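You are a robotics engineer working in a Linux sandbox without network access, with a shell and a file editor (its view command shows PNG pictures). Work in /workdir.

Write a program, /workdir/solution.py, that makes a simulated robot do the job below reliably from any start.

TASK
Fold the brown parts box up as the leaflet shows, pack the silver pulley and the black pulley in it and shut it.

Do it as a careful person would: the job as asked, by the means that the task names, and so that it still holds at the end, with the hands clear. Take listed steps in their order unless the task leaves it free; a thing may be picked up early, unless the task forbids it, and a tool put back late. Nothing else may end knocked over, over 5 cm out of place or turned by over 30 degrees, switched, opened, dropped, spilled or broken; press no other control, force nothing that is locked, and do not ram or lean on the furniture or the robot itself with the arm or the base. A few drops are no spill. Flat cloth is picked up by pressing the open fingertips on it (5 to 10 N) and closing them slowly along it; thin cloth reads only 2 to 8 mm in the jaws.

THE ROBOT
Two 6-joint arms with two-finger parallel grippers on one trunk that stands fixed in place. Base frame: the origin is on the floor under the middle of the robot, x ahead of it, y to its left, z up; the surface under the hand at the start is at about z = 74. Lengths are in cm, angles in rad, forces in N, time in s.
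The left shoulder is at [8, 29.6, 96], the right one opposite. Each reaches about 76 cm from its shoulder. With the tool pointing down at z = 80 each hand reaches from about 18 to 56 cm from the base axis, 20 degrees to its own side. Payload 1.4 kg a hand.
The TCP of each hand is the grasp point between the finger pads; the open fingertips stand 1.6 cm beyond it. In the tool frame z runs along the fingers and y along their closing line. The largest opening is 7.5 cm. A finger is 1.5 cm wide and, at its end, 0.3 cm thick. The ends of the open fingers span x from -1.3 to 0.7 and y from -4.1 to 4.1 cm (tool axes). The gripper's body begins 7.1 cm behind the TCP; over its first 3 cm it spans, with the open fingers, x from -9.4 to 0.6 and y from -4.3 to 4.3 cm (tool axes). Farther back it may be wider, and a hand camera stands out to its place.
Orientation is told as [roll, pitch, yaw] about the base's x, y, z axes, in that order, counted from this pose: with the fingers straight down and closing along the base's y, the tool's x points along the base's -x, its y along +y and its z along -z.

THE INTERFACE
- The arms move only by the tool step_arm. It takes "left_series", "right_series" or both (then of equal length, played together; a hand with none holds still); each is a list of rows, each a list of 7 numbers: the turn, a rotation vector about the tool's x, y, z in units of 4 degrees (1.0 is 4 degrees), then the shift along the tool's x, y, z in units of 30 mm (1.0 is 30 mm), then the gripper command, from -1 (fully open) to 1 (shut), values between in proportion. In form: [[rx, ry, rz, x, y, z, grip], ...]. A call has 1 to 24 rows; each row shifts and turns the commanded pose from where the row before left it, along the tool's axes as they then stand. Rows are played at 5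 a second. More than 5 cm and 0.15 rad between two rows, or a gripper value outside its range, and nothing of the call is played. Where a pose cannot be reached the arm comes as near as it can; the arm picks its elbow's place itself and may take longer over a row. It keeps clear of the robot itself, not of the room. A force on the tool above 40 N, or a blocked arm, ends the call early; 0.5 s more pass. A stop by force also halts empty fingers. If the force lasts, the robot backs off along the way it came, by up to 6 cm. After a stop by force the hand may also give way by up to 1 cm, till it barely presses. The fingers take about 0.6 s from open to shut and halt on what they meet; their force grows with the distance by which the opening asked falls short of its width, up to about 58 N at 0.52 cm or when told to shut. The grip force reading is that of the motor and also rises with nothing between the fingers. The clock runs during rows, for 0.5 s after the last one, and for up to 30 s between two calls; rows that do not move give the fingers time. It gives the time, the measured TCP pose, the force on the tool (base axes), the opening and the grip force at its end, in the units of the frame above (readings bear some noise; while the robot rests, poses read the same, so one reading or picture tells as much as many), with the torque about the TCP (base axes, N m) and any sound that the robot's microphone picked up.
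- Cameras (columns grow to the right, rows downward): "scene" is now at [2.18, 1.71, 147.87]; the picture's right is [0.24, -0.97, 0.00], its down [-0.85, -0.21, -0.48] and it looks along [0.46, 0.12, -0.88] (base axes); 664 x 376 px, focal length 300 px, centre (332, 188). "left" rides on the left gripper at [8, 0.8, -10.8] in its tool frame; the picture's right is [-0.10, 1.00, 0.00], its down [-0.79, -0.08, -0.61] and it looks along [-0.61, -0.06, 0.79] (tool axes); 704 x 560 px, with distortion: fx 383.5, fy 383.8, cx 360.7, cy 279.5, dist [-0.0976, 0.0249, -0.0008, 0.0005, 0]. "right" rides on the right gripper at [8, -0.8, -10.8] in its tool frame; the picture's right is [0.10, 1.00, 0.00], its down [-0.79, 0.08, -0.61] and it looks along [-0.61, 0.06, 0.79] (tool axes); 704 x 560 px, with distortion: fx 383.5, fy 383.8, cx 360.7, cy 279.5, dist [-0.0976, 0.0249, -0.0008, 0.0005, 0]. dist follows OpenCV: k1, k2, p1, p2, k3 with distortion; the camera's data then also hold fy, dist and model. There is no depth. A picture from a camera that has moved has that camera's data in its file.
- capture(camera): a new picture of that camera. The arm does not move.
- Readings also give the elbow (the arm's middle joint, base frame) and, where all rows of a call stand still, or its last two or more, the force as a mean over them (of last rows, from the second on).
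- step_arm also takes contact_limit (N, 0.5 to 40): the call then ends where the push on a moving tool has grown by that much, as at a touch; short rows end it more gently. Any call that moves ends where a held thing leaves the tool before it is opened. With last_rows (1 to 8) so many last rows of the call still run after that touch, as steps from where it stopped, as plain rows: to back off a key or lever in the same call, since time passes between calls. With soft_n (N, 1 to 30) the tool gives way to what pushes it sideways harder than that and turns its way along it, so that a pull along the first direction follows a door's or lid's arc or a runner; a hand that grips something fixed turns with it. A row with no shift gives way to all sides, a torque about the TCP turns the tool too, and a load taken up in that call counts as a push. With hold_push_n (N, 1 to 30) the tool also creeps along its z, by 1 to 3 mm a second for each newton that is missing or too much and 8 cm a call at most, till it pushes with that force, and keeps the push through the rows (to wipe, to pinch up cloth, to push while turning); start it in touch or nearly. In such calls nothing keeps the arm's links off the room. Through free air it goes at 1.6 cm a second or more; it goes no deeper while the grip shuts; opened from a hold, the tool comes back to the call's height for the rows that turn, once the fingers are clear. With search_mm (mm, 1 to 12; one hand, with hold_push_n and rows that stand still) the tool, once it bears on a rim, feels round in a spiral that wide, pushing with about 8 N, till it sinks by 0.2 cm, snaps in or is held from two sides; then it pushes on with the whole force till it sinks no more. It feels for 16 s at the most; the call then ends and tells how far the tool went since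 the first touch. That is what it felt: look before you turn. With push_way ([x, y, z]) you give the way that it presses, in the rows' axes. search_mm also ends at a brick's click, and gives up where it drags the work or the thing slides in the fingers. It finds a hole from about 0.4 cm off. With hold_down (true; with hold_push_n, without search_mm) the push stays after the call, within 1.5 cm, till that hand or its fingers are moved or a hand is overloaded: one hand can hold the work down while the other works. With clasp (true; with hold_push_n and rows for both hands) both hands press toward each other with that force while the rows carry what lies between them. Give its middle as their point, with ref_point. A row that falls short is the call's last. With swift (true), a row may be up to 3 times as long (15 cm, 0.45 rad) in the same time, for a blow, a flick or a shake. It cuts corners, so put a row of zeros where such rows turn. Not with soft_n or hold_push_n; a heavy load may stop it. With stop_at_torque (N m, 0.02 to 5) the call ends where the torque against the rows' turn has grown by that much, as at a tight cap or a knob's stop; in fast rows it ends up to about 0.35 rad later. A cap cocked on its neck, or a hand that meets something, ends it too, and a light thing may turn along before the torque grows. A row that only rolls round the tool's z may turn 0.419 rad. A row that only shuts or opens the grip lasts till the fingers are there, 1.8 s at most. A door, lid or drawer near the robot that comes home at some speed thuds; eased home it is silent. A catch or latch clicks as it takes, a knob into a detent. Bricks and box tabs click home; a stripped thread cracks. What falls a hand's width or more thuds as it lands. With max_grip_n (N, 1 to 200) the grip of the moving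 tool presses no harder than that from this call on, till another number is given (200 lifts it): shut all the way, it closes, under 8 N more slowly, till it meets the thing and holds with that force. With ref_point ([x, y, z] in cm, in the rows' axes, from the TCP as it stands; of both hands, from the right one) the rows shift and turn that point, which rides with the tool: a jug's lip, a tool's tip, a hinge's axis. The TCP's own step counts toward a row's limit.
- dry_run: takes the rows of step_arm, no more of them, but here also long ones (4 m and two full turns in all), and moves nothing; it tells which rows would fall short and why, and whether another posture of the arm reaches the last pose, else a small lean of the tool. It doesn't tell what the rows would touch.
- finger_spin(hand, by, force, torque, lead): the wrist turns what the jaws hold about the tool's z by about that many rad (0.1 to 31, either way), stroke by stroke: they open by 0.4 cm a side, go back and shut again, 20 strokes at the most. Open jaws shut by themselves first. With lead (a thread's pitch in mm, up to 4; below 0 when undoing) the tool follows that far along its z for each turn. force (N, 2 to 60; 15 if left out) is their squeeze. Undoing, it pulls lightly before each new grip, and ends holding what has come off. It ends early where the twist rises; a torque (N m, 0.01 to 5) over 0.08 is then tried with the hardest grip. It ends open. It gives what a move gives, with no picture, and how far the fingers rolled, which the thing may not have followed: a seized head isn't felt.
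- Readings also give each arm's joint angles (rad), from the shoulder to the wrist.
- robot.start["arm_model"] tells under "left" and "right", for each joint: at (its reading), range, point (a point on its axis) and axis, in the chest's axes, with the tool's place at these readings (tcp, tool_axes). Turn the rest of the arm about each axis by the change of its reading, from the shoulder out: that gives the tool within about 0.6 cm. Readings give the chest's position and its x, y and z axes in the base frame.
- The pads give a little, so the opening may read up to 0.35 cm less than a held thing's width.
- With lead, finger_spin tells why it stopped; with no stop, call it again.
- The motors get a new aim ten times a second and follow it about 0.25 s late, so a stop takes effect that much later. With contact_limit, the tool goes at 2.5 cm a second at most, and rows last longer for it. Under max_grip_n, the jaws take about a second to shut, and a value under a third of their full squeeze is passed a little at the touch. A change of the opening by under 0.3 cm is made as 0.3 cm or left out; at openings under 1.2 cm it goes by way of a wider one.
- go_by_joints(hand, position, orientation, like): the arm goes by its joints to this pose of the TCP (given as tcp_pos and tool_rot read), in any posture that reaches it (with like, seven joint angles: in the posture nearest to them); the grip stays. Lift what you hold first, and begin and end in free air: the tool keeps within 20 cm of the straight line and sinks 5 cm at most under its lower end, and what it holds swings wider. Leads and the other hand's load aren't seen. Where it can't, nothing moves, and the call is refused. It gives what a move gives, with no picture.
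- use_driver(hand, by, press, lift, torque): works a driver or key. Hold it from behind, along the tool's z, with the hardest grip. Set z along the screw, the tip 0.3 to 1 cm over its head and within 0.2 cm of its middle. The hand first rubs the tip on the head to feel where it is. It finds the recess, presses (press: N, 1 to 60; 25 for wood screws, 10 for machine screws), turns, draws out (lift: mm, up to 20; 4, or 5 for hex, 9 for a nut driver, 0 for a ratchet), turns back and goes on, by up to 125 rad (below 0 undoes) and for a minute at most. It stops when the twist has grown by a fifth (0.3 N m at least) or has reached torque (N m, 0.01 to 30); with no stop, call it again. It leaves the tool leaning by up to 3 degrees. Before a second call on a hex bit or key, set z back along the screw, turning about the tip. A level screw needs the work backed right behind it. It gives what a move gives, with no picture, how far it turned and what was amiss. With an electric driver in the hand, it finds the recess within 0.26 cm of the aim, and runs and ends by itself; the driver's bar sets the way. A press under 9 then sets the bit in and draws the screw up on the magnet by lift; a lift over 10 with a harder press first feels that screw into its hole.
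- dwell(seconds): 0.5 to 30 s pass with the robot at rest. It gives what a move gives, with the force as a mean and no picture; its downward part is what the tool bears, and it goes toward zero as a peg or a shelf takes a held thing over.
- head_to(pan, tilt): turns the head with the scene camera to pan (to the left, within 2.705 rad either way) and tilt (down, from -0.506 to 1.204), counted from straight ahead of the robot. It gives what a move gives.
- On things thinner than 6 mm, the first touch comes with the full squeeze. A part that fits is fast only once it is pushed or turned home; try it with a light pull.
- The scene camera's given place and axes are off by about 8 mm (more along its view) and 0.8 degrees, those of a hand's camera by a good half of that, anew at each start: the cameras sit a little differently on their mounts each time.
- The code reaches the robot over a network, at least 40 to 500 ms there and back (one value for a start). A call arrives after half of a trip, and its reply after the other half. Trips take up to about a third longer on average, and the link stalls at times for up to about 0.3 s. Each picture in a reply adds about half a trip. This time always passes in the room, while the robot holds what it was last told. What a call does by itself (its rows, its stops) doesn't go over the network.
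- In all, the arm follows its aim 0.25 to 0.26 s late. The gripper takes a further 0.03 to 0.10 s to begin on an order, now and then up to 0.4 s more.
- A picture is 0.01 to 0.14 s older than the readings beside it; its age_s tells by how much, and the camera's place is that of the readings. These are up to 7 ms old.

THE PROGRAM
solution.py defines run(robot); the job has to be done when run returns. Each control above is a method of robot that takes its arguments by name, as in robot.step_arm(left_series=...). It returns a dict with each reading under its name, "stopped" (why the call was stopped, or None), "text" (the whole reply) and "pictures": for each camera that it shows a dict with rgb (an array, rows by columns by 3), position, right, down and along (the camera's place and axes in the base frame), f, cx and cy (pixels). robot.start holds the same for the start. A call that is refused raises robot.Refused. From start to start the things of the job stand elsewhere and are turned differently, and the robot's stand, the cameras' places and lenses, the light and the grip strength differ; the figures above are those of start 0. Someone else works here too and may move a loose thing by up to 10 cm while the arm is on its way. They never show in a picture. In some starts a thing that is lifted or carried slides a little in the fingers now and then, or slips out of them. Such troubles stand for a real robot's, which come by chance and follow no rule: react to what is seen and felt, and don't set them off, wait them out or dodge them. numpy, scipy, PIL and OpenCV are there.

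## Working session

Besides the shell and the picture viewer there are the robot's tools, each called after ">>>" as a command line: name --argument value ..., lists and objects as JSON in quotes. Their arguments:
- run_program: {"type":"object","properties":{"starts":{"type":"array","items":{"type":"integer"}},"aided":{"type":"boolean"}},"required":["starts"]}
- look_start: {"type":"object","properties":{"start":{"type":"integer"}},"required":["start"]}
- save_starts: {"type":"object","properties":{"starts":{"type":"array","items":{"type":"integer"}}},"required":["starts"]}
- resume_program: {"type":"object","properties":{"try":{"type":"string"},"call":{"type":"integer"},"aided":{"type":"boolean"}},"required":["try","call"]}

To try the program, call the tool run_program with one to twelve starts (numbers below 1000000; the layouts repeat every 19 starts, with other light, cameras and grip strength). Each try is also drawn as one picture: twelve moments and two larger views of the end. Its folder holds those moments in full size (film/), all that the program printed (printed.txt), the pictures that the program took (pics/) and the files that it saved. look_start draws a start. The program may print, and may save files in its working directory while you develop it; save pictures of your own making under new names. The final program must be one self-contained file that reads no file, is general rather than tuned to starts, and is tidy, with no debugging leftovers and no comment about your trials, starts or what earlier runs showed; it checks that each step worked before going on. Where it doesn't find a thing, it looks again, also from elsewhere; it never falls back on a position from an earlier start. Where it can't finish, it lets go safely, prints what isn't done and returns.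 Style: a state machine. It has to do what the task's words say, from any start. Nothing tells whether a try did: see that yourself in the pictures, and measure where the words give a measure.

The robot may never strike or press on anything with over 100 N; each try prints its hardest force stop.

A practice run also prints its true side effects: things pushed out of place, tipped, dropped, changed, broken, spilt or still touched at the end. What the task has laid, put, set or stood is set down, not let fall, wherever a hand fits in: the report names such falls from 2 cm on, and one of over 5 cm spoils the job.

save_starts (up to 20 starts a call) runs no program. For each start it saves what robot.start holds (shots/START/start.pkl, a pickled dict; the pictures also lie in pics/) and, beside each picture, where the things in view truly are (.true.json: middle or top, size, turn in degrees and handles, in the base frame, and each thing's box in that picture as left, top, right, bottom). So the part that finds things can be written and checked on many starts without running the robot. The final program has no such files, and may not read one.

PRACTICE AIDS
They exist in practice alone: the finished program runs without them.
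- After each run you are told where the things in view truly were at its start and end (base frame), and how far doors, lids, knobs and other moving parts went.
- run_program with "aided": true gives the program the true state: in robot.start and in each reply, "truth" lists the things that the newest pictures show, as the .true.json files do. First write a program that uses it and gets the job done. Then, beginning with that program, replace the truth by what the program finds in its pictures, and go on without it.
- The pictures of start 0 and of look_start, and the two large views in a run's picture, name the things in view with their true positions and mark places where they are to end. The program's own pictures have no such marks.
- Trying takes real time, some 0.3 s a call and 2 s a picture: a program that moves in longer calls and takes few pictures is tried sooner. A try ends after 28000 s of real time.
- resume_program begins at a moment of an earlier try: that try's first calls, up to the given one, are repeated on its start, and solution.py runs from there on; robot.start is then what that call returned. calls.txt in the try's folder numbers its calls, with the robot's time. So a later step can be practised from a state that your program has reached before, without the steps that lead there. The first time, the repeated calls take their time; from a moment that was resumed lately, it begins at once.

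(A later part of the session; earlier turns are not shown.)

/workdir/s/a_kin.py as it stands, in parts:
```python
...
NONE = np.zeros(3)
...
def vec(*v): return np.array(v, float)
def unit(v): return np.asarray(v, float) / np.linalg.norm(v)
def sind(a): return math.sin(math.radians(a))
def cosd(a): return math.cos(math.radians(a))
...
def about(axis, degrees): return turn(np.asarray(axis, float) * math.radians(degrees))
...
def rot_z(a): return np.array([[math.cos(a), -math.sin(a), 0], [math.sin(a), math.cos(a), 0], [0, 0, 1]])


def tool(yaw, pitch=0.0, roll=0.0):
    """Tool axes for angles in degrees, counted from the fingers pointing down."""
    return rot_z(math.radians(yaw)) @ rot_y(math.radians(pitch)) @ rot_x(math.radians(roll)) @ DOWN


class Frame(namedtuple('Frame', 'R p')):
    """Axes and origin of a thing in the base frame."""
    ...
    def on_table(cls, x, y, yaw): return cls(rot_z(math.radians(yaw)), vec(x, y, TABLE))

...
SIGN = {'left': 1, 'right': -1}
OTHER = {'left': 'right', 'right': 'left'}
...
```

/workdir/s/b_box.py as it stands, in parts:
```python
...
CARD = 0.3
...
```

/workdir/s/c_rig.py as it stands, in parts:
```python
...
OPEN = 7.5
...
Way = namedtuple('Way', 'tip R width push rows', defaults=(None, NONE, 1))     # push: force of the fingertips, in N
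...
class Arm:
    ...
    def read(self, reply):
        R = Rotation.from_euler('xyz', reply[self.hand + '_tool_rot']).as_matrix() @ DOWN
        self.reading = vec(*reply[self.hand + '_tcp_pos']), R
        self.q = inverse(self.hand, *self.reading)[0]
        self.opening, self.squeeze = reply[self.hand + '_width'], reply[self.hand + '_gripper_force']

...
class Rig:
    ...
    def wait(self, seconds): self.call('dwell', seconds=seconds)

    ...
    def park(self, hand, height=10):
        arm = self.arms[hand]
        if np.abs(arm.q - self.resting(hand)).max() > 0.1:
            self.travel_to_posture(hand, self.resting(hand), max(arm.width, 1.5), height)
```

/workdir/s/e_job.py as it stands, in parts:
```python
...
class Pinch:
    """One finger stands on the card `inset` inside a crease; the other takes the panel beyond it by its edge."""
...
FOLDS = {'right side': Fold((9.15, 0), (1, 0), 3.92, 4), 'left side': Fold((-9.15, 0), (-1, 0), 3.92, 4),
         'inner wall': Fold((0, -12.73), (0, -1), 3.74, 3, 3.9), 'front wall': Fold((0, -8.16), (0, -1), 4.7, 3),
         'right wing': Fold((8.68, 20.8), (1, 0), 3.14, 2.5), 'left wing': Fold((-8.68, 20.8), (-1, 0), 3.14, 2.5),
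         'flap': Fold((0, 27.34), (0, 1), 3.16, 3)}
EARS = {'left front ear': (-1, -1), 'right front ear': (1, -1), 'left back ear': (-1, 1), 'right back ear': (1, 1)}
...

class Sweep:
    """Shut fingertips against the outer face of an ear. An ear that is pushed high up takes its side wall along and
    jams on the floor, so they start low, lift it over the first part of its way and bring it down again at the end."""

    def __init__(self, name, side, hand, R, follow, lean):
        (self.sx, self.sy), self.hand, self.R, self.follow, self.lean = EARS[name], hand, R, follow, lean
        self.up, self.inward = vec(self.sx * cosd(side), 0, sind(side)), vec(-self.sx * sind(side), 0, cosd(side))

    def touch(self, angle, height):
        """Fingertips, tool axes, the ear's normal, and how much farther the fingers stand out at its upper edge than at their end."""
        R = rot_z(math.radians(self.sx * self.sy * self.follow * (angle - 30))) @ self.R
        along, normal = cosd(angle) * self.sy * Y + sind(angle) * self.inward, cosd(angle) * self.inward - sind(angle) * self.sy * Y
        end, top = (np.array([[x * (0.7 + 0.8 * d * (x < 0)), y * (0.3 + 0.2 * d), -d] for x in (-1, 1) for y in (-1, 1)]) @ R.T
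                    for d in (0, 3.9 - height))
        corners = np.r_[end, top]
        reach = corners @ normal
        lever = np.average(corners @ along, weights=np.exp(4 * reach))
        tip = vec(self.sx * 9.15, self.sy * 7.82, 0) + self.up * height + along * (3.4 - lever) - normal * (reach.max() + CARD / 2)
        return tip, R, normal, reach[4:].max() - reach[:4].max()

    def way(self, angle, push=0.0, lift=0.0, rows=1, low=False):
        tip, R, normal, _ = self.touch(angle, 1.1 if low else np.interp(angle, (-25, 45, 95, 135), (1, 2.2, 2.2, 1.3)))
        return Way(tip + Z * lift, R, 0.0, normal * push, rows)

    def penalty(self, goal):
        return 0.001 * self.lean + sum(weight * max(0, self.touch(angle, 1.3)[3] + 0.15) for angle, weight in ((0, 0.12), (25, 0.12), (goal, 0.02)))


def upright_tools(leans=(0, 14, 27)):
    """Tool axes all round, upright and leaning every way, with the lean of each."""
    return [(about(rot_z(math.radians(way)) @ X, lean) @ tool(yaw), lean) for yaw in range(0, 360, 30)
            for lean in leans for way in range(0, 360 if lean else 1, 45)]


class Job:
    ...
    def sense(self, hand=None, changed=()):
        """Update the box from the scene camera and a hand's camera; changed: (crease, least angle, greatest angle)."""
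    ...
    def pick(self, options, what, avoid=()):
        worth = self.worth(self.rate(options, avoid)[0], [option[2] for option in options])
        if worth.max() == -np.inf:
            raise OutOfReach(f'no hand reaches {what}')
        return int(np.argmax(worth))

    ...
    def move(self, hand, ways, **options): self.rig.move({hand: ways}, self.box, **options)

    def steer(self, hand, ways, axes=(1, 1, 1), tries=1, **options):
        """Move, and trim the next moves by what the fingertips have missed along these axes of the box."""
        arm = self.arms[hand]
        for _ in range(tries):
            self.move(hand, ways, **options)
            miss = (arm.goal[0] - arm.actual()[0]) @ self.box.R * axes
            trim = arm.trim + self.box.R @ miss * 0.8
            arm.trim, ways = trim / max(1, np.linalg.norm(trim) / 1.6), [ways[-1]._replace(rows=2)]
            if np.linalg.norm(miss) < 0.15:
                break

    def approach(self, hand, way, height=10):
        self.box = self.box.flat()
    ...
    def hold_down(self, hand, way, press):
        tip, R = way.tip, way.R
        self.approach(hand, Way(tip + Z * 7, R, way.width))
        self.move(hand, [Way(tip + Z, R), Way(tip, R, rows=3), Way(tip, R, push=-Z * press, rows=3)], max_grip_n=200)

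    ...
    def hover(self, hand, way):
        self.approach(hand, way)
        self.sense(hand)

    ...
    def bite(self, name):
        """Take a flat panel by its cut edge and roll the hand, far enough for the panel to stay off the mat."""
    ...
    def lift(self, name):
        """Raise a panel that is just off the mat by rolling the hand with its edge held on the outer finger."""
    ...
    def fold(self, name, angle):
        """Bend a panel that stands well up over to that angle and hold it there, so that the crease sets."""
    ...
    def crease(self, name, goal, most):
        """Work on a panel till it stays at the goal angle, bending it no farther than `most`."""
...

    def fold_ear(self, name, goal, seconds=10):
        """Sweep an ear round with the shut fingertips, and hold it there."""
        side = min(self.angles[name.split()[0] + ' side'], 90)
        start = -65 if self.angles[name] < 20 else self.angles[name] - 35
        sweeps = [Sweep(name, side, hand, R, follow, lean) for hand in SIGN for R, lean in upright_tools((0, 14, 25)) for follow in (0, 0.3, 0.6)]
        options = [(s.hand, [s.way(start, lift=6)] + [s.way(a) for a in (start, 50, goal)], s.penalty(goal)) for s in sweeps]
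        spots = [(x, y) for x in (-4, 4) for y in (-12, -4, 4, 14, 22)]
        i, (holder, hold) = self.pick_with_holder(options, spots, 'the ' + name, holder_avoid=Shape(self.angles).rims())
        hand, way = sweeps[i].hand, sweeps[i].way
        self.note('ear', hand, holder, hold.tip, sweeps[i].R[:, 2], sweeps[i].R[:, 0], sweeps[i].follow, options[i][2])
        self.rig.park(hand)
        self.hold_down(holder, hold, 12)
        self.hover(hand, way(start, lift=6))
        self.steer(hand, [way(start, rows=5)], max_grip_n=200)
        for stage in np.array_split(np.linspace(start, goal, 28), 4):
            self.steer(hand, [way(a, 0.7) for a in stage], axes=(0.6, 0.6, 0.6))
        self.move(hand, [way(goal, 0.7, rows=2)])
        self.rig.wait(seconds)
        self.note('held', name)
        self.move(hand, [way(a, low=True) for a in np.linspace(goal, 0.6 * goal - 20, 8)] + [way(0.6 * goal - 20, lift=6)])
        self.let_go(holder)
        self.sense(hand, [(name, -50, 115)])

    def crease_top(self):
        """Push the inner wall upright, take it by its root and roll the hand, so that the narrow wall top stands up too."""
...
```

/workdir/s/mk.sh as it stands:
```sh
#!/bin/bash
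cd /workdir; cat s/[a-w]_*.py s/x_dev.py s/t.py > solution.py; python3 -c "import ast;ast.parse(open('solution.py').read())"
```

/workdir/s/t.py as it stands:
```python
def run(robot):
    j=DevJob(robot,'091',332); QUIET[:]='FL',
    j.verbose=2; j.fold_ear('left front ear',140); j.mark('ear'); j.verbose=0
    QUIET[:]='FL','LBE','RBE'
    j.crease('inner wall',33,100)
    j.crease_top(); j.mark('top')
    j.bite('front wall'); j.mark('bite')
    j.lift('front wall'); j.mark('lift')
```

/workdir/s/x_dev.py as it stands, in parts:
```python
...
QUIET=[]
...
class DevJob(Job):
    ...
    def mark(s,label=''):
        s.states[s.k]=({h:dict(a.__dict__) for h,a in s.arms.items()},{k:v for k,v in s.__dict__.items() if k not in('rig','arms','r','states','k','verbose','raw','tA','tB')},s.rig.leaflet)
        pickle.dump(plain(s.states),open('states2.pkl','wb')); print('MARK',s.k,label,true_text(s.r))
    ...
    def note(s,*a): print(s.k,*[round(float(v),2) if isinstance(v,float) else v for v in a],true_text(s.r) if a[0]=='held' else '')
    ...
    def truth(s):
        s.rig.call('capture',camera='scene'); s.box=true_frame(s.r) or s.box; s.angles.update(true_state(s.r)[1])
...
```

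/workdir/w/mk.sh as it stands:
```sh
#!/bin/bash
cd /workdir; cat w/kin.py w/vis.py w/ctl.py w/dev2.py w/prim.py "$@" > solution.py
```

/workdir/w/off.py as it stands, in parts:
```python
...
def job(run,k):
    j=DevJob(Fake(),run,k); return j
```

```bash
cd /workdir; python3 - <<'E'
s=open('s/e_job.py').read()
a=s.index("class Sweep:"); b=s.index("def upright_tools(")
s=s[:a]+'''class Sweep:
    """Shut fingertips against the outer face of an ear. An ear that is pushed by its upper edge jams on the floor,
    so the tips lead, start low and lift it over the first part of its way."""

    def __init__(self, name, side, hand, yaw, follow, leans):
        (self.sx, self.sy), self.hand, self.yaw, self.follow, self.leans = EARS[name], hand, yaw, follow, leans
        self.up, self.inward = vec(self.sx * cosd(side), 0, sind(side)), vec(-self.sx * sind(side), 0, cosd(side))

    def touch(self, angle, height):
        """Fingertips, tool axes, the ear's normal, and how much farther the fingers stand out at its upper edge than at their end."""
        along, normal = cosd(angle) * self.sy * Y + sind(angle) * self.inward, cosd(angle) * self.inward - sind(angle) * self.sy * Y
        lean = np.interp(angle, (-50, 0, 60, 105, 140), (0, self.leans[0], self.leans[1], self.leans[1], self.leans[1] / 2))
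        R = about(unit(np.cross(normal, Z)), lean) @ tool(self.yaw + self.sx * self.sy * self.follow * max(angle, 0))
        corners = np.array([[x * (0.7 + 0.8 * d * (x < 0)), y * (0.3 + 0.2 * d), -d] for d in (0, 3.9 - height) for x in (-1, 1) for y in (-1, 1)]) @ R.T
        reach = corners @ normal
        lever = np.average(corners @ along, weights=np.exp(4 * reach))
        tip = vec(self.sx * 9.15, self.sy * 7.82, 0) + self.up * height + along * (3.4 - lever) - normal * (reach.max() + CARD / 2)
        return tip, R, normal, reach[4:].max() - reach[:4].max()

    def way(self, angle, push=0.0, lift=0.0, rows=1, height=None):
        tip, R, normal, _ = self.touch(angle, height or np.interp(angle, (-25, 45, 105, 140), (1, 2, 2.2, 1.4)))
        return Way(tip + Z * lift, R, 0.0, normal * push, rows)

    def penalty(self): return sum(weight * max(0, self.touch(angle, 1.5)[3] + 0.15) for angle, weight in ((10, 0.1), (40, 0.1), (85, 0.15), (130, 0.06)))


'''+s[b:]
a=s.index("        sweeps = [Sweep(name"); b=s.index("        spots = [(x, y) for x in (-4, 4)")
s=s[:a]+'''        sweeps = [Sweep(name, side, *how) for how in product(SIGN, range(0, 360, 20), (0, 0.35, 0.7), ((0, 12), (12, 12), (0, 24), (12, 24), (24, 24)))]
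        options = [(s.hand, [s.way(start, lift=6)] + [s.way(a) for a in (start, max(start, 0), 60, 105, goal)], s.penalty()) for s in sweeps]
'''+s[b:]
s=s.replace("sweeps[i].R[:, 2], sweeps[i].R[:, 0], sweeps[i].follow,","sweeps[i].yaw, sweeps[i].leans, sweeps[i].follow,")
s=s.replace('''        for stage in np.array_split(np.linspace(start, goal, 28), 4):
            self.steer(hand, [way(a, 0.7) for a in stage], axes=(0.6, 0.6, 0.6))
        self.move(hand, [way(goal, 0.7, rows=2)])
''','''        ease = 0.0
        for stage in np.array_split(np.linspace(start, goal, 30), 6):
            miss = self.steer(hand, [way(a, 0.7, ease) for a in stage], axes=(0.5, 0.5, 0.5))
            ease = 0.9 * (miss > 0.5)
        self.move(hand, [way(goal, 0.7, ease, rows=2)])
''')
s=s.replace("[way(a, low=True) for a in np.linspace(goal, 0.6 * goal - 20, 8)] + [way(0.6 * goal - 20, lift=6)]","[way(a, height=1.2) for a in np.linspace(goal, 45, 10)] + [way(45, lift=6)]")
s=s.replace('''            if np.linalg.norm(miss) < 0.15:
                break
''','''            if np.linalg.norm(miss) < 0.15:
                break
        return np.linalg.norm(miss)
''')
open('s/e_job.py','w').write(s)
E
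cat > w/e.py <<'E'
exec(open('/workdir/w/off.py').read())
class Stop(Exception): pass
j=job('087',263)
def stop(*a,**k): raise Stop
j.rig.park=stop
for bx in (38,40.4,43):
  j.box=Frame.on_table(bx,9.2,-4)
  for name in EARS:
    t=time.time()
    try: j.fold_ear(name,140)
    except Stop: pass
    except Setback as e: print(e)
print(time.time()-t)
E
python3 w/e.py; sh s/mk.sh
```

```text
263 pair the left front ear -0.18 0.09 0.67 11.17 
263 ear right left [-4.  14.   0.3] 320 (0, 24) 0 0.18 
263 pair the right front ear -0.42 0.07 0.67 5.88 
263 ear right left [-4.  14.   0.3] 140 (12, 24) 0 0.36 
263 pair the left back ear 0.2 0.2 0.23 7.85 
263 ear left right [  4.  -12.    0.3] 80 (12, 24) 0 0.0 
263 pair the right back ear 0.22 0.29 0.42 5.8 
263 ear left right [ -4.  -12.    0.3] 80 (12, 24) 0 0.0 
263 pair the left front ear -0.02 0.2 0.7 9.3 
263 ear right left [-4.  14.   0.3] 100 (12, 24) 0.35 0.22 
the hands cannot work together at the right front ear
263 pair the left back ear 0.22 0.26 0.23 7.85 
263 ear left right [  4.  -12.    0.3] 80 (24, 24) 0 0.0 
263 pair the right back ear 0.18 0.22 0.37 5.35 
263 ear left right [ -4.  -12.    0.3] 60 (0, 24) 0 0.03 
263 pair the left front ear 0.05 0.26 0.65 9.14 
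263 ear right left [-4.  14.   0.3] 140 (12, 24) 0 0.17 
the hands cannot work together at the right front ear
263 pair the left back ear 0.22 0.37 0.52 5.86 
263 ear left right [ -4.  -12.    0.3] 80 (24, 24) 0.35 0.0 
263 pair the right back ear -0.12 0.06 0.52 3.38 
263 ear left right [ -4.  -12.    0.3] 100 (0, 24) 0 0.05 
0.8998579978942871
```

```bash
cd /workdir; python3 - <<'E'
s=open('s/e_job.py').read()
s=s.replace("hand, yaw, follow, leans):","hand, R, follow):").replace("self.hand, self.yaw, self.follow, self.leans = EARS[name], hand, yaw, follow, leans","self.hand, self.R, self.follow = EARS[name], hand, R, follow")
a=s.index("        lean = np.interp(angle, (-50"); b=s.index("        corners = np.array([[x * (0.7")
s=s[:a]+"        R = rot_z(math.radians(self.sx * self.sy * self.follow * max(angle, 0))) @ self.R\n"+s[b:]
s=s.replace("sweeps = [Sweep(name, side, *how) for how in product(SIGN, range(0, 360, 20), (0, 0.35, 0.7), ((0, 12), (12, 12), (0, 24), (12, 24), (24, 24)))]",
"sweeps = [Sweep(name, side, hand, R, follow) for hand in SIGN for R, _ in upright_tools((0, 14, 25)) for follow in (0, 0.3, 0.6)]")
s=s.replace("for a in (start, max(start, 0), 60, 105, goal)]","for a in (start, 20, 80, goal)]").replace("sweeps[i].yaw, sweeps[i].leans,","sweeps[i].R[:, 2], sweeps[i].R[:, 0], [round(float(sweeps[i].touch(a, 1.5)[3]), 1) for a in (10, 40, 85, 130)],")
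s=s.replace("((10, 0.1), (40, 0.1), (85, 0.15), (130, 0.06))","((10, 0.15), (40, 0.08), (85, 0.08), (130, 0.03))")
open('s/e_job.py','w').write(s)
E
python3 w/e.py | grep -v pair; cat > s/t.py <<'E'
def run(robot):
    j=DevJob(robot,'087',263); QUIET[:]='FL',
    j.angles['right front ear']=-35
    for name in EARS:
        j.verbose=2*(name=='left front ear'); j.fold_ear(name,140); j.mark(name)
        assert j.angles[name]>72
    QUIET[:]='FL','LBE','RBE'
    j.crease('inner wall',33,100)
    j.crease_top(); j.mark('top')
    j.bite('front wall'); j.mark('bite')
    j.lift('front wall'); j.mark('lift')
E
sh s/mk.sh
```

```text
263 ear right left [-4.   4.   0.3] [ 0.    0.42 -0.91] [-0.87  0.45  0.21] [1.6, 0.5, -0.6, -0.6] 0 0.32 
263 ear right left [-4.  14.   0.3] [ 0.    0.42 -0.91] [-1.  0.  0.] [-0.1, -0.3, -0.5, -0.5] 0.3 0.01 
263 ear left right [ -4.  -12.    0.3] [-0.   -0.42 -0.91] [-0.   -0.91  0.42] [0.3, -0.3, -1.0, -0.5] 0 0.07 
263 ear left right [ -4.  -12.    0.3] [-0.   -0.42 -0.91] [-1.  0.  0.] [-0.1, -0.3, -0.5, -0.5] 0.3 0.01 
263 ear right left [-4.  14.   0.3] [-0.3   0.3  -0.91] [ 0.8  -0.44 -0.41] [0.9, 0.5, 0.5, 0.8] 0 0.29 
263 ear right left [-4.  14.   0.3] [ 0.    0.42 -0.91] [-0.87  0.45  0.21] [-0.0, -0.6, -0.7, 0.1] 0 0.03 
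263 ear left right [ -4.  -12.    0.3] [ 0.17 -0.17 -0.97] [-0.01 -0.99  0.17] [0.0, -0.1, -0.3, -0.4] 0.3 0.02 
263 ear left right [ -4.  -12.    0.3] [-0.   -0.42 -0.91] [-0.87 -0.45  0.21] [-0.0, -0.6, -0.7, 0.1] 0 0.03 
263 ear right left [-4.  14.   0.3] [ 0.    0.42 -0.91] [ 0.87 -0.45 -0.21] [0.1, -0.2, 0.1, 1.1] 0 0.1 
263 ear right left [-4.   4.   0.3] [ 0.    0.42 -0.91] [-0.5   0.78  0.37] [0.2, -0.5, -0.8, -0.3] 0 0.05 
263 ear left right [ -4.  -12.    0.3] [ 0.3  -0.3  -0.91] [-0.05 -0.95  0.3 ] [-0.3, -0.5, -0.6, -0.7] 0.6 0.0 
263 ear left right [ -4.  -12.    0.3] [-0.   -0.42 -0.91] [-0.   -0.91  0.42] [0.3, -0.3, -1.0, -0.5] 0 0.07 
0.6887602806091309
```

>>> resume_program --try "087_start6" --call 263 --aided true

```text
start 6: the program crashed; ended at 793 s after 20 calls; force stops 0; side effects: none; picture: runs/093_start6/film.png
truly, at the start (base frame, cm): brown parts box middle [34.8, 3.3, 74.1], turned -19.0 degrees; silver pulley middle [51.8, -10.0, 75.3], turned 134.0 degrees; brown parts box inside top [34.9, 3.5, 74.3], turned -19.0 degrees; black pulley middle [29.3, -18.9, 75.3], turned 109.0 degrees; brown parts box left back ear middle [27.6, 16.4, 74.1], turned to 0.0 degrees (shut 90.0, open 0.0); brown parts box back wall middle [38.1, 12.9, 74.1], turned to -0.0 degrees (shut 90.0, open 0.0); brown parts box left side middle [24.3, 6.9, 74.1], turned to 0.0 degrees (shut 90.0, open 0.0); brown parts box left lid wing middle [31.7, 25.5, 74.1], turned to 0.0 degrees (shut 90.0, open 0.0); brown parts box lid middle [41.2, 22.0, 74.1], turned to 0.0 degrees (shut 90.0, open 0.0); brown parts box inner wall middle [30.1, -10.5, 74.1], turned to 0.0 degrees (shut 90.0, open 0.0); brown parts box right back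 ear middle [48.6, 9.3, 74.1], turned to 0.0 degrees (shut 90.0, open 0.0); brown parts box left front ear middle [21.0, -2.8, 74.1], turned to 0.0 degrees (shut 90.0, open 0.0); brown parts box wall top middle [30.8, -8.4, 74.1], turned to 0.0 degrees (shut 90.0, open 0.0); brown parts box front wall middle [31.6, -6.3, 74.1], turned to -0.0 degrees (shut 90.0, open 0.0); brown parts box right side middle [45.3, -0.3, 74.1], turned to 0.0 degrees (shut 90.0, open 0.0); brown parts box right lid wing middle [50.9, 19.0, 74.1], turned to 0.0 degrees (shut 90.0, open 0.0)
truly, at the end (base frame, cm): brown parts box middle [41.4, 10.0, 74.2], turned 0.0 degrees; silver pulley middle [51.8, -10.0, 75.3], turned 134.0 degrees; brown parts box inside top [41.4, 10.2, 74.3], turned 0.0 degrees; black pulley middle [29.3, -18.9, 75.3], turned 109.0 degrees; brown parts box left front ear middle [33.6, 0.0, 76.0], turned to 28.9 degrees (shut 90.0, open 0.0); brown parts box left back ear middle [30.9, 19.5, 76.1], turned to -36.7 degrees (shut 90.0, open 0.0); brown parts box back wall middle [41.3, 20.1, 74.2], turned to -0.0 degrees (shut 90.0, open 0.0); brown parts box lid middle [41.2, 29.7, 74.1], turned to 0.0 degrees (shut 90.0, open 0.0); brown parts box left lid wing middle [31.0, 29.9, 74.2], turned to 0.1 degrees (shut 90.0, open 0.0); brown parts box left side middle [32.3, 9.9, 76.1], turned to 92.4 degrees (shut 90.0, open 0.0); brown parts box front wall middle [41.5, -0.1, 74.2], turned to 0.0 degrees (shut 90.0, open 0.0); brown parts box wall top middle [41.5, -2.4, 74.2], turned to 1.0 degrees (shut 90.0, open 0.0); brown parts box inner wall middle [41.5, -4.7, 74.2], turned to 0.6 degrees (shut 90.0, open 0.0); brown parts box lid flap middle [41.1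, 37.1, 75.7], turned to 100.2 degrees (shut 90.0, open 0.0); brown parts box right back ear middle [51.6, 19.7, 76.1], turned to -35.4 degrees (shut 90.0, open 0.0); brown parts box right lid wing middle [51.4, 30.1, 74.2], turned to 0.1 degrees (shut 90.0, open 0.0)
truly, parts that move: brown parts box left back ear turns from 90 (shut) to 0 (open) degrees: 0 at the start, -36.7 to 0 on the way, -36.7 at the end; brown parts box back wall turns from 90 (shut) to 0 (open) degrees: -0 at the start, -0 to 3.9 on the way, -0 at the end; brown parts box left side turns from 90 (shut) to 0 (open) degrees: 0 at the start, 0 to 102 on the way, 92.4 at the end; brown parts box left lid wing turns from 90 (shut) to 0 (open) degrees: 0 at the start, 0 to 0.1 on the way, 0.1 at the end; brown parts box lid turns from 90 (shut) to 0 (open) degrees: 0 at the start, 0 to 0 on the way, 0 at the end; brown parts box inner wall turns from 90 (shut) to 0 (open) degrees: 0 at the start, 0 to 0.6 on the way, 0.6 at the end; brown parts box right back ear turns from 90 (shut) to 0 (open) degrees: 0 at the start, -35.4 to 0 on the way, -35.4 at the end; brown parts box left front ear turns from 90 (shut) to 0 (open) degrees: 0 at the start, -36.5 to 59.8 on the way, 28.9 at the end
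263 pair the left front ear -0.07 0.25 0.71 10.68 
263 ear right left [-4.  14.   0.3] [-0.3   0.3  -0.91] [ 0.8  -0.44 -0.41] [0.9, 0.5, 0.5, 0.8] 0 0.29 
  see 270 right [-0.59  0.03  0.06] 263/0.49 354/0.47 BAD FL 93 true 100
  271 r to [-13.29  -7.21   1.  ] err [ 0.12 -0.02  0.42] [ 0.2 -0.3 -0.2] w0.0 g44.4 LS=95 LFE=-36 LBE=-37 RBE=-35 B(40.4,9.2,74.2,-4.0,0)
  272 r to [-12.63  -9.02   1.  ] err [ 0.08 -0.14 -0.47] [-0.8 -0.2  0. ] w0.0 g44.9 LS=95 LFE=-35 LBE=-37 RBE=-35 B(40.4,9.2,74.2,-4.0,0)
  273 r to [-11.13 -10.79   1.34] err [ 0.01  0.07 -0.23] [ 0.  -0.3  0.1] w0.0 g44.4 LS=95 LFE=-6 LBE=-37 RBE=-35 B(40.4,9.2,74.2,-4.0,0)
  274 r to [ -8.86 -10.49   1.84] err [-0.14  0.1   0.06] [ 0.3 -0.4  0.1] w0.0 g44.4 LS=95 LFE=26 LBE=-37 RBE=-35 B(40.4,9.2,74.3,-4.0,1)
  275 r to [-5.8  -9.89  2.08] err [-1.85 -0.31 -0.17] [-0.9  2.7  0.4] w0.0 g44.1 LS=98 LFE=37 LBE=-37 RBE=-35 FW=-4 B(40.7,9.3,74.3,-2.0,1)
  276 r to [-5.03 -8.04  3.1 ] err [-2.01 -1.79 -0.42] [-3.6  5.5 -0.4] w0.0 g44.5 LS=102 LFE=39 LBE=-37 RBE=-35 FW=-8 BW=4 B(41.0,9.5,74.7,-1.0,4)
  277 r to [-5.57 -6.09  2.3 ] err [-0.61 -2.83 -0.38] [-6.6  4.7 -1.5] w0.0 g44.2 LS=94 LFE=58 LBE=-37 RBE=-35 FW=-3 B(41.4,9.9,74.3,1.0,1)
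  278 r to [-5.57 -6.09  2.3 ] err [-0.65 -2.79 -0.41] [-7.5  4.3 -1.6] w0.0 g44.6 LS=94 LFE=60 LBE=-37 RBE=-35 FW=-2 B(41.4,9.9,74.2,0.0,1)
279 held left front ear LS=94 LFE=60 LBE=-37 RBE=-35 FW=-2 B(41.3,10.0,74.2,0.0,1)
  see 283 right [-0.35 -0.1   0.15] 311/0.58 407/0.58 LFE=30 BAD LBE -33 true -37 BAD FL 94 true 100
MARK 283 left front ear LS=92 LFE=29 LBE=-37 RBE=-35 B(41.4,10.0,74.2,0.0,0)
Traceback (most recent call last):
  File "solution.py", line 1145, in run
    assert j.angles[name]>72
           ^^^^^^^^^^^^^^^^^
AssertionError
```

```bash
cd /workdir; grep -v " see \|pair" runs/093_start6/printed.txt | cut -c1-150 | head -22
```

```text
263 ear right left [-4.  14.   0.3] [-0.3   0.3  -0.91] [ 0.8  -0.44 -0.41] [0.9, 0.5, 0.5, 0.8] 0 0.29 
  271 r to [-13.29  -7.21   1.  ] err [ 0.12 -0.02  0.42] [ 0.2 -0.3 -0.2] w0.0 g44.4 LS=95 LFE=-36 LBE=-37 RBE=-35 B(40.4,9.2,74.2,-4.0,0)
  272 r to [-12.63  -9.02   1.  ] err [ 0.08 -0.14 -0.47] [-0.8 -0.2  0. ] w0.0 g44.9 LS=95 LFE=-35 LBE=-37 RBE=-35 B(40.4,9.2,74.2,-4.0,0)
  273 r to [-11.13 -10.79   1.34] err [ 0.01  0.07 -0.23] [ 0.  -0.3  0.1] w0.0 g44.4 LS=95 LFE=-6 LBE=-37 RBE=-35 B(40.4,9.2,74.2,-4.0,0)
  274 r to [ -8.86 -10.49   1.84] err [-0.14  0.1   0.06] [ 0.3 -0.4  0.1] w0.0 g44.4 LS=95 LFE=26 LBE=-37 RBE=-35 B(40.4,9.2,74.3,-4.0,1)
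  275 r to [-5.8  -9.89  2.08] err [-1.85 -0.31 -0.17] [-0.9  2.7  0.4] w0.0 g44.1 LS=98 LFE=37 LBE=-37 RBE=-35 FW=-4 B(40.7,9.3,74.3,-2.0,1)
  276 r to [-5.03 -8.04  3.1 ] err [-2.01 -1.79 -0.42] [-3.6  5.5 -0.4] w0.0 g44.5 LS=102 LFE=39 LBE=-37 RBE=-35 FW=-8 BW=4 B(41.0,9.5,74.7,-1.0,4)
  277 r to [-5.57 -6.09  2.3 ] err [-0.61 -2.83 -0.38] [-6.6  4.7 -1.5] w0.0 g44.2 LS=94 LFE=58 LBE=-37 RBE=-35 FW=-3 B(41.4,9.9,74.3,1.0,1)
  278 r to [-5.57 -6.09  2.3 ] err [-0.65 -2.79 -0.41] [-7.5  4.3 -1.6] w0.0 g44.6 LS=94 LFE=60 LBE=-37 RBE=-35 FW=-2 B(41.4,9.9,74.2,0.0,1)
279 held left front ear LS=94 LFE=60 LBE=-37 RBE=-35 FW=-2 B(41.3,10.0,74.2,0.0,1)
MARK 283 left front ear LS=92 LFE=29 LBE=-37 RBE=-35 B(41.4,10.0,74.2,0.0,0)
Traceback (most recent call last):
  File "solution.py", line 1145, in run
    assert j.angles[name]>72
           ^^^^^^^^^^^^^^^^^
AssertionError
```

```bash
cd /workdir; cat > s/t.py <<'E'
def run(robot):
    j=DevJob(robot,'087',263); QUIET[:]='FL',
    name='left side'; fold=FOLDS[name]; out=vec(*fold.outward,0)
    def inward(angle): return Z * cosd(angle) - out * sind(angle)
    def way(R, y, angle, face, push=NONE, rows=1, lift=0.0):
        touch = vec(*fold.point, CARD / 2) + Y * y + 3.0 * (out * cosd(angle) + Z * sind(angle)) - face*inward(angle) * CARD / 2
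        return Way(touch + face*out * (0.7 * abs(out @ R[:, 0]) + 0.3 * abs(out @ R[:, 1])) + Z * lift, R, 0.0, push, rows)
    R=tool(90); hand='right'; y=-3
    j.hold_down('left',Way(vec(0,14,.45),tool(0),OPEN),15)
    j.hover(hand,way(R,y,115,-1,lift=5))
    def push(a0,a1,face,wait):
        j.move(hand,[way(R,y,a0,face,lift=4)]); j.steer(hand,[way(R,y,a0,face,rows=4)])
        for st in np.array_split(np.linspace(a0,a1,9),3): j.steer(hand,[way(R,y,a,face) for a in st])
        j.rig.wait(wait); j.truth(); j.note('held',a1)
        j.move(hand,[way(R,y,a1-face*25,face,rows=4),way(R,y,a1-face*25,face,lift=4)]); j.rig.wait(3); j.truth(); j.note('held','rest')
    push(115,72,-1,1)
    push(55,92,1,5)
    push(115,55,-1,1)
    push(45,92,1,5)
    push(60,100,1,5)
    push(60,110,1,5)
E
sh s/mk.sh
```

```text
(no output)
```

>>> resume_program --try "087_start6" --call 263 --aided true

```text
start 6: the program ran to its end; ended at 852 s after 65 calls; force stops 0; side effects: pk box back is still touched; pk box lid is still touched; picture: runs/094_start6/film.png
truly, at the start (base frame, cm): brown parts box middle [34.8, 3.3, 74.1], turned -19.0 degrees; silver pulley middle [51.8, -10.0, 75.3], turned 134.0 degrees; brown parts box inside top [34.9, 3.5, 74.3], turned -19.0 degrees; black pulley middle [29.3, -18.9, 75.3], turned 109.0 degrees; brown parts box left back ear middle [27.6, 16.4, 74.1], turned to 0.0 degrees (shut 90.0, open 0.0); brown parts box back wall middle [38.1, 12.9, 74.1], turned to -0.0 degrees (shut 90.0, open 0.0); brown parts box left side middle [24.3, 6.9, 74.1], turned to 0.0 degrees (shut 90.0, open 0.0); brown parts box left lid wing middle [31.7, 25.5, 74.1], turned to 0.0 degrees (shut 90.0, open 0.0); brown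 parts box lid middle [41.2, 22.0, 74.1], turned to 0.0 degrees (shut 90.0, open 0.0); brown parts box inner wall middle [30.1, -10.5, 74.1], turned to 0.0 degrees (shut 90.0, open 0.0); brown parts box right back ear middle [48.6, 9.3, 74.1], turned to 0.0 degrees (shut 90.0, open 0.0); brown parts box left front ear middle [21.0, -2.8, 74.1], turned to 0.0 degrees (shut 90.0, open 0.0); brown parts box wall top middle [30.8, -8.4, 74.1], turned to 0.0 degrees (shut 90.0, open 0.0); brown parts box front wall middle [31.6, -6.3, 74.1], turned to -0.0 degrees (shut 90.0, open 0.0); brown parts box right side middle [45.3, -0.3, 74.1], turned to 0.0 degrees (shut 90.0, open 0.0); brown parts box right lid wing middle [50.9, 19.0, 74.1], turned to 0.0 degrees (shut 90.0, open 0.0)
truly, at the end (base frame, cm): brown parts box middle [40.4, 9.2, 74.1], turned -4.0 degrees; silver pulley middle [51.8, -10.0, 75.3], turned 134.0 degrees; brown parts box inside top [40.4, 9.4, 74.3], turned -4.0 degrees; brown parts box back wall middle [41.0, 19.3, 74.1], turned to -0.0 degrees (shut 90.0, open 0.0); brown parts box lid middle [41.6, 28.9, 74.1], turned to 0.0 degrees (shut 90.0, open 0.0); brown parts box left side middle [31.4, 9.8, 76.1], turned to 94.7 degrees (shut 90.0, open 0.0); brown parts box left front ear middle [29.4, 0.1, 76.2], turned to -36.4 degrees (shut 90.0, open 0.0); brown parts box left back ear middle [30.7, 19.5, 76.2], turned to -36.7 degrees (shut 90.0, open 0.0); brown parts box right back ear middle [51.3, 18.2, 76.1], turned to -35.4 degrees (shut 90.0, open 0.0); brown parts box left lid wing middle [31.5, 29.8, 74.2], turned to 0.1 degrees (shut 90.0, open 0.0); brown parts box right lid wing middle [51.8, 28.5, 74.2], turned to 0.1 degrees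 (shut 90.0, open 0.0); brown parts box lid flap middle [42.1, 36.3, 75.7], turned to 100.2 degrees (shut 90.0, open 0.0); brown parts box front wall middle [39.8, -0.9, 74.2], turned to -0.0 degrees (shut 90.0, open 0.0); brown parts box wall top middle [39.6, -3.2, 74.2], turned to 0.0 degrees (shut 90.0, open 0.0); brown parts box right side middle [49.4, 8.7, 76.1], turned to 92.5 degrees (shut 90.0, open 0.0); brown parts box inner wall middle [39.5, -5.4, 74.2], turned to 0.0 degrees (shut 90.0, open 0.0)
truly, parts that move: brown parts box left back ear turns from 90 (shut) to 0 (open) degrees: 0 at the start, -36.7 to 0 on the way, -36.7 at the end; brown parts box back wall turns from 90 (shut) to 0 (open) degrees: -0 at the start, -0 to 0.1 on the way, -0 at the end; brown parts box left side turns from 90 (shut) to 0 (open) degrees: 0 at the start, 0 to 101.2 on the way, 94.7 at the end; brown parts box left lid wing turns from 90 (shut) to 0 (open) degrees: 0 at the start, 0 to 0.1 on the way, 0.1 at the end; brown parts box lid turns from 90 (shut) to 0 (open) degrees: 0 at the start, 0 to 0 on the way, 0 at the end; brown parts box inner wall turns from 90 (shut) to 0 (open) degrees: 0 at the start, 0 to 0 on the way, 0 at the end; brown parts box right back ear turns from 90 (shut) to 0 (open) degrees: 0 at the start, -35.4 to 0 on the way, -35.4 at the end; brown parts box left front ear turns from 90 (shut) to 0 (open) degrees: 0 at the start, -36.5 to 0 on the way, -36.4 at the end
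  see 268 right [ 0.02 -0.06  0.28] 286/0.62 309/0.49 BAD FL 93 true 100
275 held 72 LS=82 RS=93 LFE=-36 LBE=-37 RBE=-35 B(40.4,9.2,74.1,-4.0,0)
278 held rest LS=82 RS=93 LFE=-36 LBE=-37 RBE=-35 B(40.4,9.2,74.1,-4.0,0)
285 held 92 LS=91 RS=93 LFE=-36 LBE=-37 RBE=-35 B(40.4,9.2,74.1,-4.0,0)
288 held rest LS=91 RS=93 LFE=-36 LBE=-37 RBE=-35 B(40.4,9.2,74.1,-4.0,0)
295 held 55 LS=80 RS=93 LFE=-36 LBE=-37 RBE=-35 B(40.4,9.2,74.2,-4.0,0)
298 held rest LS=80 RS=92 LFE=-36 LBE=-37 RBE=-35 B(40.4,9.2,74.2,-4.0,0)
305 held 92 LS=88 RS=92 LFE=-36 LBE=-37 RBE=-35 B(40.4,9.2,74.1,-4.0,0)
308 held rest LS=88 RS=92 LFE=-36 LBE=-37 RBE=-35 B(40.4,9.2,74.1,-4.0,0)
315 held 100 LS=95 RS=92 LFE=-36 LBE=-37 RBE=-35 B(40.4,9.2,74.1,-4.0,0)
318 held rest LS=95 RS=92 LFE=-36 LBE=-37 RBE=-35 B(40.4,9.2,74.1,-4.0,0)
325 held 110 LS=101 RS=92 LFE=-36 LBE=-37 RBE=-35 B(40.4,9.2,74.1,-4.0,0)
328 held rest LS=95 RS=92 LFE=-36 LBE=-37 RBE=-35 B(40.4,9.2,74.1,-4.0,0)
```

```bash
cd /workdir; python3 - <<'E'
s=open('s/e_job.py').read()
a=s.index("    def fold_ear(")
s=s[:a]+'''    def set_side(self, name, angle):
        """Take a side wall by its faces and lean it: once it is well creased, it stays where it is put near upright."""
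        fold, now = FOLDS[name], self.angles[name]

        def way(pinch, at, width, back=0.0, rows=1):
            Q = about(pinch.axis, at - 90)
            return Way(pinch.point + Q @ Z * (1.1 + back), Q @ pinch.R, width, NONE, rows)
        pinches = [Pinch(fold, hand, along, flip, pitch) for hand in SIGN for along in (-2, 0, 2) for flip in (0, 1) for pitch in (-20, -10, 0, 10, 20)]
        pinch = pinches[self.pick([(p.hand, [way(p, now, 4, 7), way(p, now, 4), way(p, angle, 4), way(p, angle, 4, 7)], 0.25 * abs(p.R[2, 0]))
                                   for p in pinches], 'the ' + name)]
        hand = pinch.hand
        self.rig.park(OTHER[hand])
        self.hover(hand, way(pinch, now, 4, 7))
        self.steer(hand, [way(pinch, now, 4, rows=4)], tries=2)
        self.move(hand, [way(pinch, now, 0, rows=6), way(pinch, angle, 0, rows=6), way(pinch, angle, 0, rows=4)], max_grip_n=10)
        self.note('held', name)
        self.move(hand, [way(pinch, angle, 4, rows=5), way(pinch, angle, 4, 7)], max_grip_n=200)
        self.angles[name] = angle
        self.sense(hand, [(name, 65, 100)])

'''+s[a:]
s=s.replace("np.interp(angle, (-25, 45, 105, 140), (1, 2, 2.2, 1.4))","np.interp(angle, (-25, 45, 105, 150), (1, 1.7, 2.1, 1.6))")
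s=s.replace('''        ease = 0.0
        for stage in np.array_split(np.linspace(start, goal, 30), 6):
            miss = self.steer(hand, [way(a, 0.7, ease) for a in stage], axes=(0.5, 0.5, 0.5))
            ease = 0.9 * (miss > 0.5)
        self.move(hand, [way(goal, 0.7, ease, rows=2)])
''','''        for stage in np.array_split(np.linspace(start, goal, 30), 5):
            self.steer(hand, [way(a, 0.7) for a in stage], axes=(0.5, 0.5, 0.5))
        self.move(hand, [way(goal, 0.7, rows=2)])
''')
s=s.replace('''        return np.linalg.norm(miss)
''','')
open('s/e_job.py','w').write(s)
E
cat > s/t.py <<'E'
def run(robot):
    j=DevJob(robot,'087',263); QUIET[:]='FL',
    j.angles['right front ear']=-35
    for name in ('left side','right side'): j.set_side(name,72); j.mark(name)
    for name in EARS:
        j.verbose=2*(name=='left front ear'); j.fold_ear(name,150); j.mark(name)
        assert j.angles[name]>72
    for name in ('left side','right side'): j.set_side(name,93); j.mark(name)
    QUIET[:]='FL','LBE','RBE'
    j.crease('inner wall',33,100)
    j.crease_top(); j.mark('top')
    j.bite('front wall'); j.mark('bite')
    j.lift('front wall'); j.mark('lift')
E
sh s/mk.sh
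```

```text
(no output)
```

>>> resume_program --try "087_start6" --call 263 --aided true

```text
start 6: the program crashed; ended at 765 s after 10 calls; force stops 0; side effects: none; picture: runs/095_start6/film.png
truly, at the start (base frame, cm): brown parts box middle [34.8, 3.3, 74.1], turned -19.0 degrees; silver pulley middle [51.8, -10.0, 75.3], turned 134.0 degrees; brown parts box inside top [34.9, 3.5, 74.3], turned -19.0 degrees; black pulley middle [29.3, -18.9, 75.3], turned 109.0 degrees; brown parts box left back ear middle [27.6, 16.4, 74.1], turned to 0.0 degrees (shut 90.0, open 0.0); brown parts box back wall middle [38.1, 12.9, 74.1], turned to -0.0 degrees (shut 90.0, open 0.0); brown parts box left side middle [24.3, 6.9, 74.1], turned to 0.0 degrees (shut 90.0, open 0.0); brown parts box left lid wing middle [31.7, 25.5, 74.1], turned to 0.0 degrees (shut 90.0, open 0.0); brown parts box lid middle [41.2, 22.0, 74.1], turned to 0.0 degrees (shut 90.0, open 0.0); brown parts box inner wall middle [30.1, -10.5, 74.1], turned to 0.0 degrees (shut 90.0, open 0.0); brown parts box right back ear middle [48.6, 9.3, 74.1], turned to 0.0 degrees (shut 90.0, open 0.0); brown parts box left front ear middle [21.0, -2.8, 74.1], turned to 0.0 degrees (shut 90.0, open 0.0); brown parts box wall top middle [30.8, -8.4, 74.1], turned to 0.0 degrees (shut 90.0, open 0.0); brown parts box front wall middle [31.6, -6.3, 74.1], turned to -0.0 degrees (shut 90.0, open 0.0); brown parts box right side middle [45.3, -0.3, 74.1], turned to 0.0 degrees (shut 90.0, open 0.0); brown parts box right lid wing middle [50.9, 19.0, 74.1], turned to 0.0 degrees (shut 90.0, open 0.0)
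truly, at the end (base frame, cm): brown parts box middle [40.1, 9.3, 74.2], turned -4.0 degrees; silver pulley middle [51.8, -10.0, 75.3], turned 134.0 degrees; brown parts box inside top [40.1, 9.4, 74.3], turned -4.0 degrees; black pulley middle [29.3, -18.9, 75.3], turned 109.0 degrees; brown parts box left side middle [30.7, 9.9, 76.1], turned to 80.1 degrees (shut 90.0, open 0.0); brown parts box left front ear middle [28.7, 0.2, 75.8], turned to -34.5 degrees (shut 90.0, open 0.0); brown parts box left back ear middle [30.0, 19.6, 75.8], turned to -36.5 degrees (shut 90.0, open 0.0); brown parts box front wall middle [39.5, -0.8, 74.2], turned to 0.1 degrees (shut 90.0, open 0.0); brown parts box wall top middle [39.3, -3.1, 74.2], turned to 0.0 degrees (shut 90.0, open 0.0); brown parts box back wall middle [40.8, 19.4, 74.2], turned to 0.0 degrees (shut 90.0, open 0.0); brown parts box inner wall middle [39.2, -5.4, 74.2], turned to 0.0 degrees (shut 90.0, open 0.0); brown parts box right side middle [49.2, 8.7, 76.1], turned to 92.5 degrees (shut 90.0, open 0.0); brown parts box left lid wing middle [31.3, 29.9, 74.2], turned to 0.1 degrees (shut 90.0, open 0.0); brown parts box right front ear middle [49.9, -1.2, 76.2], turned to -35.4 degrees (shut 90.0, open 0.0); brown parts box right back ear middle [51.1, 18.2, 76.1], turned to -35.4 degrees (shut 90.0, open 0.0); brown parts box lid middle [41.4, 29.0, 74.1], turned to -0.0 degrees (shut 90.0, open 0.0)
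truly, parts that move: brown parts box left back ear turns from 90 (shut) to 0 (open) degrees: 0 at the start, -37.1 to 0 on the way, -36.5 at the end; brown parts box back wall turns from 90 (shut) to 0 (open) degrees: -0 at the start, -0 to 0.1 on the way, 0 at the end; brown parts box left side turns from 90 (shut) to 0 (open) degrees: 0 at the start, 0 to 94.7 on the way, 80.1 at the end; brown parts box left lid wing turns from 90 (shut) to 0 (open) degrees: 0 at the start, 0 to 0.1 on the way, 0.1 at the end; brown parts box lid turns from 90 (shut) to 0 (open) degrees: 0 at the start, 0 to 0 on the way, -0 at the end; brown parts box inner wall turns from 90 (shut) to 0 (open) degrees: 0 at the start, 0 to 0 on the way, 0 at the end; brown parts box right back ear turns from 90 (shut) to 0 (open) degrees: 0 at the start, -35.4 to 0 on the way, -35.4 at the end; brown parts box left front ear turns from 90 (shut) to 0 (open) degrees: 0 at the start, -36.5 to 0 on the way, -34.5 at the end
  see 267 left [-0.32 -0.08  0.13] 292/0.58 317/0.56 BAD FL 95 true 100
270 held left side LS=74 RS=92 LFE=-36 RFE=-35 LBE=-37 B(40.2,9.3,74.3,-4.0,1)
  see 273 left [ 0.05 -0.1   0.06] 307/0.60 376/0.63 LS=83 BAD FL 94 true 100
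MARK 273 left side LS=80 RS=92 LFE=-34 RFE=-35 LBE=-36 RBE=-35 B(40.1,9.3,74.2,-4.0,0)
Traceback (most recent call last):
  File "solution.py", line 1160, in run
    for name in ('left side','right side'): j.set_side(name,72); j.mark(name)
                                            ~~~~~~~~~~^^^^^^^^^
  File "solution.py", line 989, in set_side
    pinch = pinches[self.pick([(p.hand, [way(p, now, 4, 7), way(p, now, 4), way(p, angle, 4), way(p, angle, 4, 7)], 0.25 * abs(p.R[2, 0]))
                    ~~~~~~~~~^^^^^^^^^^^^^^^^^^^^^^^^^^^^^^^^^^^^^^^^^^^^^^^^^^^^^^^^^^^^^^^^^^^^^^^^^^^^^^^^^^^^^^^^^^^^^^^^^^^^^^^^^^^^^
  File "solution.py", line 758, in pick
    raise OutOfReach(f'no hand reaches {what}')
<run_path>.OutOfReach: no hand reaches the right side
```

```bash
cd /workdir; grep -v " see \|pair" runs/095_start6/printed.txt | cut -c1-130 | head -32
```

```text
270 held left side LS=74 RS=92 LFE=-36 RFE=-35 LBE=-37 B(40.2,9.3,74.3,-4.0,1)
MARK 273 left side LS=80 RS=92 LFE=-34 RFE=-35 LBE=-36 RBE=-35 B(40.1,9.3,74.2,-4.0,0)
Traceback (most recent call last):
  File "solution.py", line 1160, in run
    for name in ('left side','right side'): j.set_side(name,72); j.mark(name)
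                                            ~~~~~~~~~~^^^^^^^^^
  File "solution.py", line 989, in set_side
    pinch = pinches[self.pick([(p.hand, [way(p, now, 4, 7), way(p, now, 4), way(p, angle, 4), way(p, angle, 4, 7)], 0.25 * abs(p.R
                    ~~~~~~~~~^^^^^^^^^^^^^^^^^^^^^^^^^^^^^^^^^^^^^^^^^^^^^^^^^^^^^^^^^^^^^^^^^^^^^^^^^^^^^^^^^^^^^^^^^^^^^^^^^^^^^
  File "solution.py", line 758, in pick
    raise OutOfReach(f'no hand reaches {what}')
<run_path>.OutOfReach: no hand reaches the right side
```

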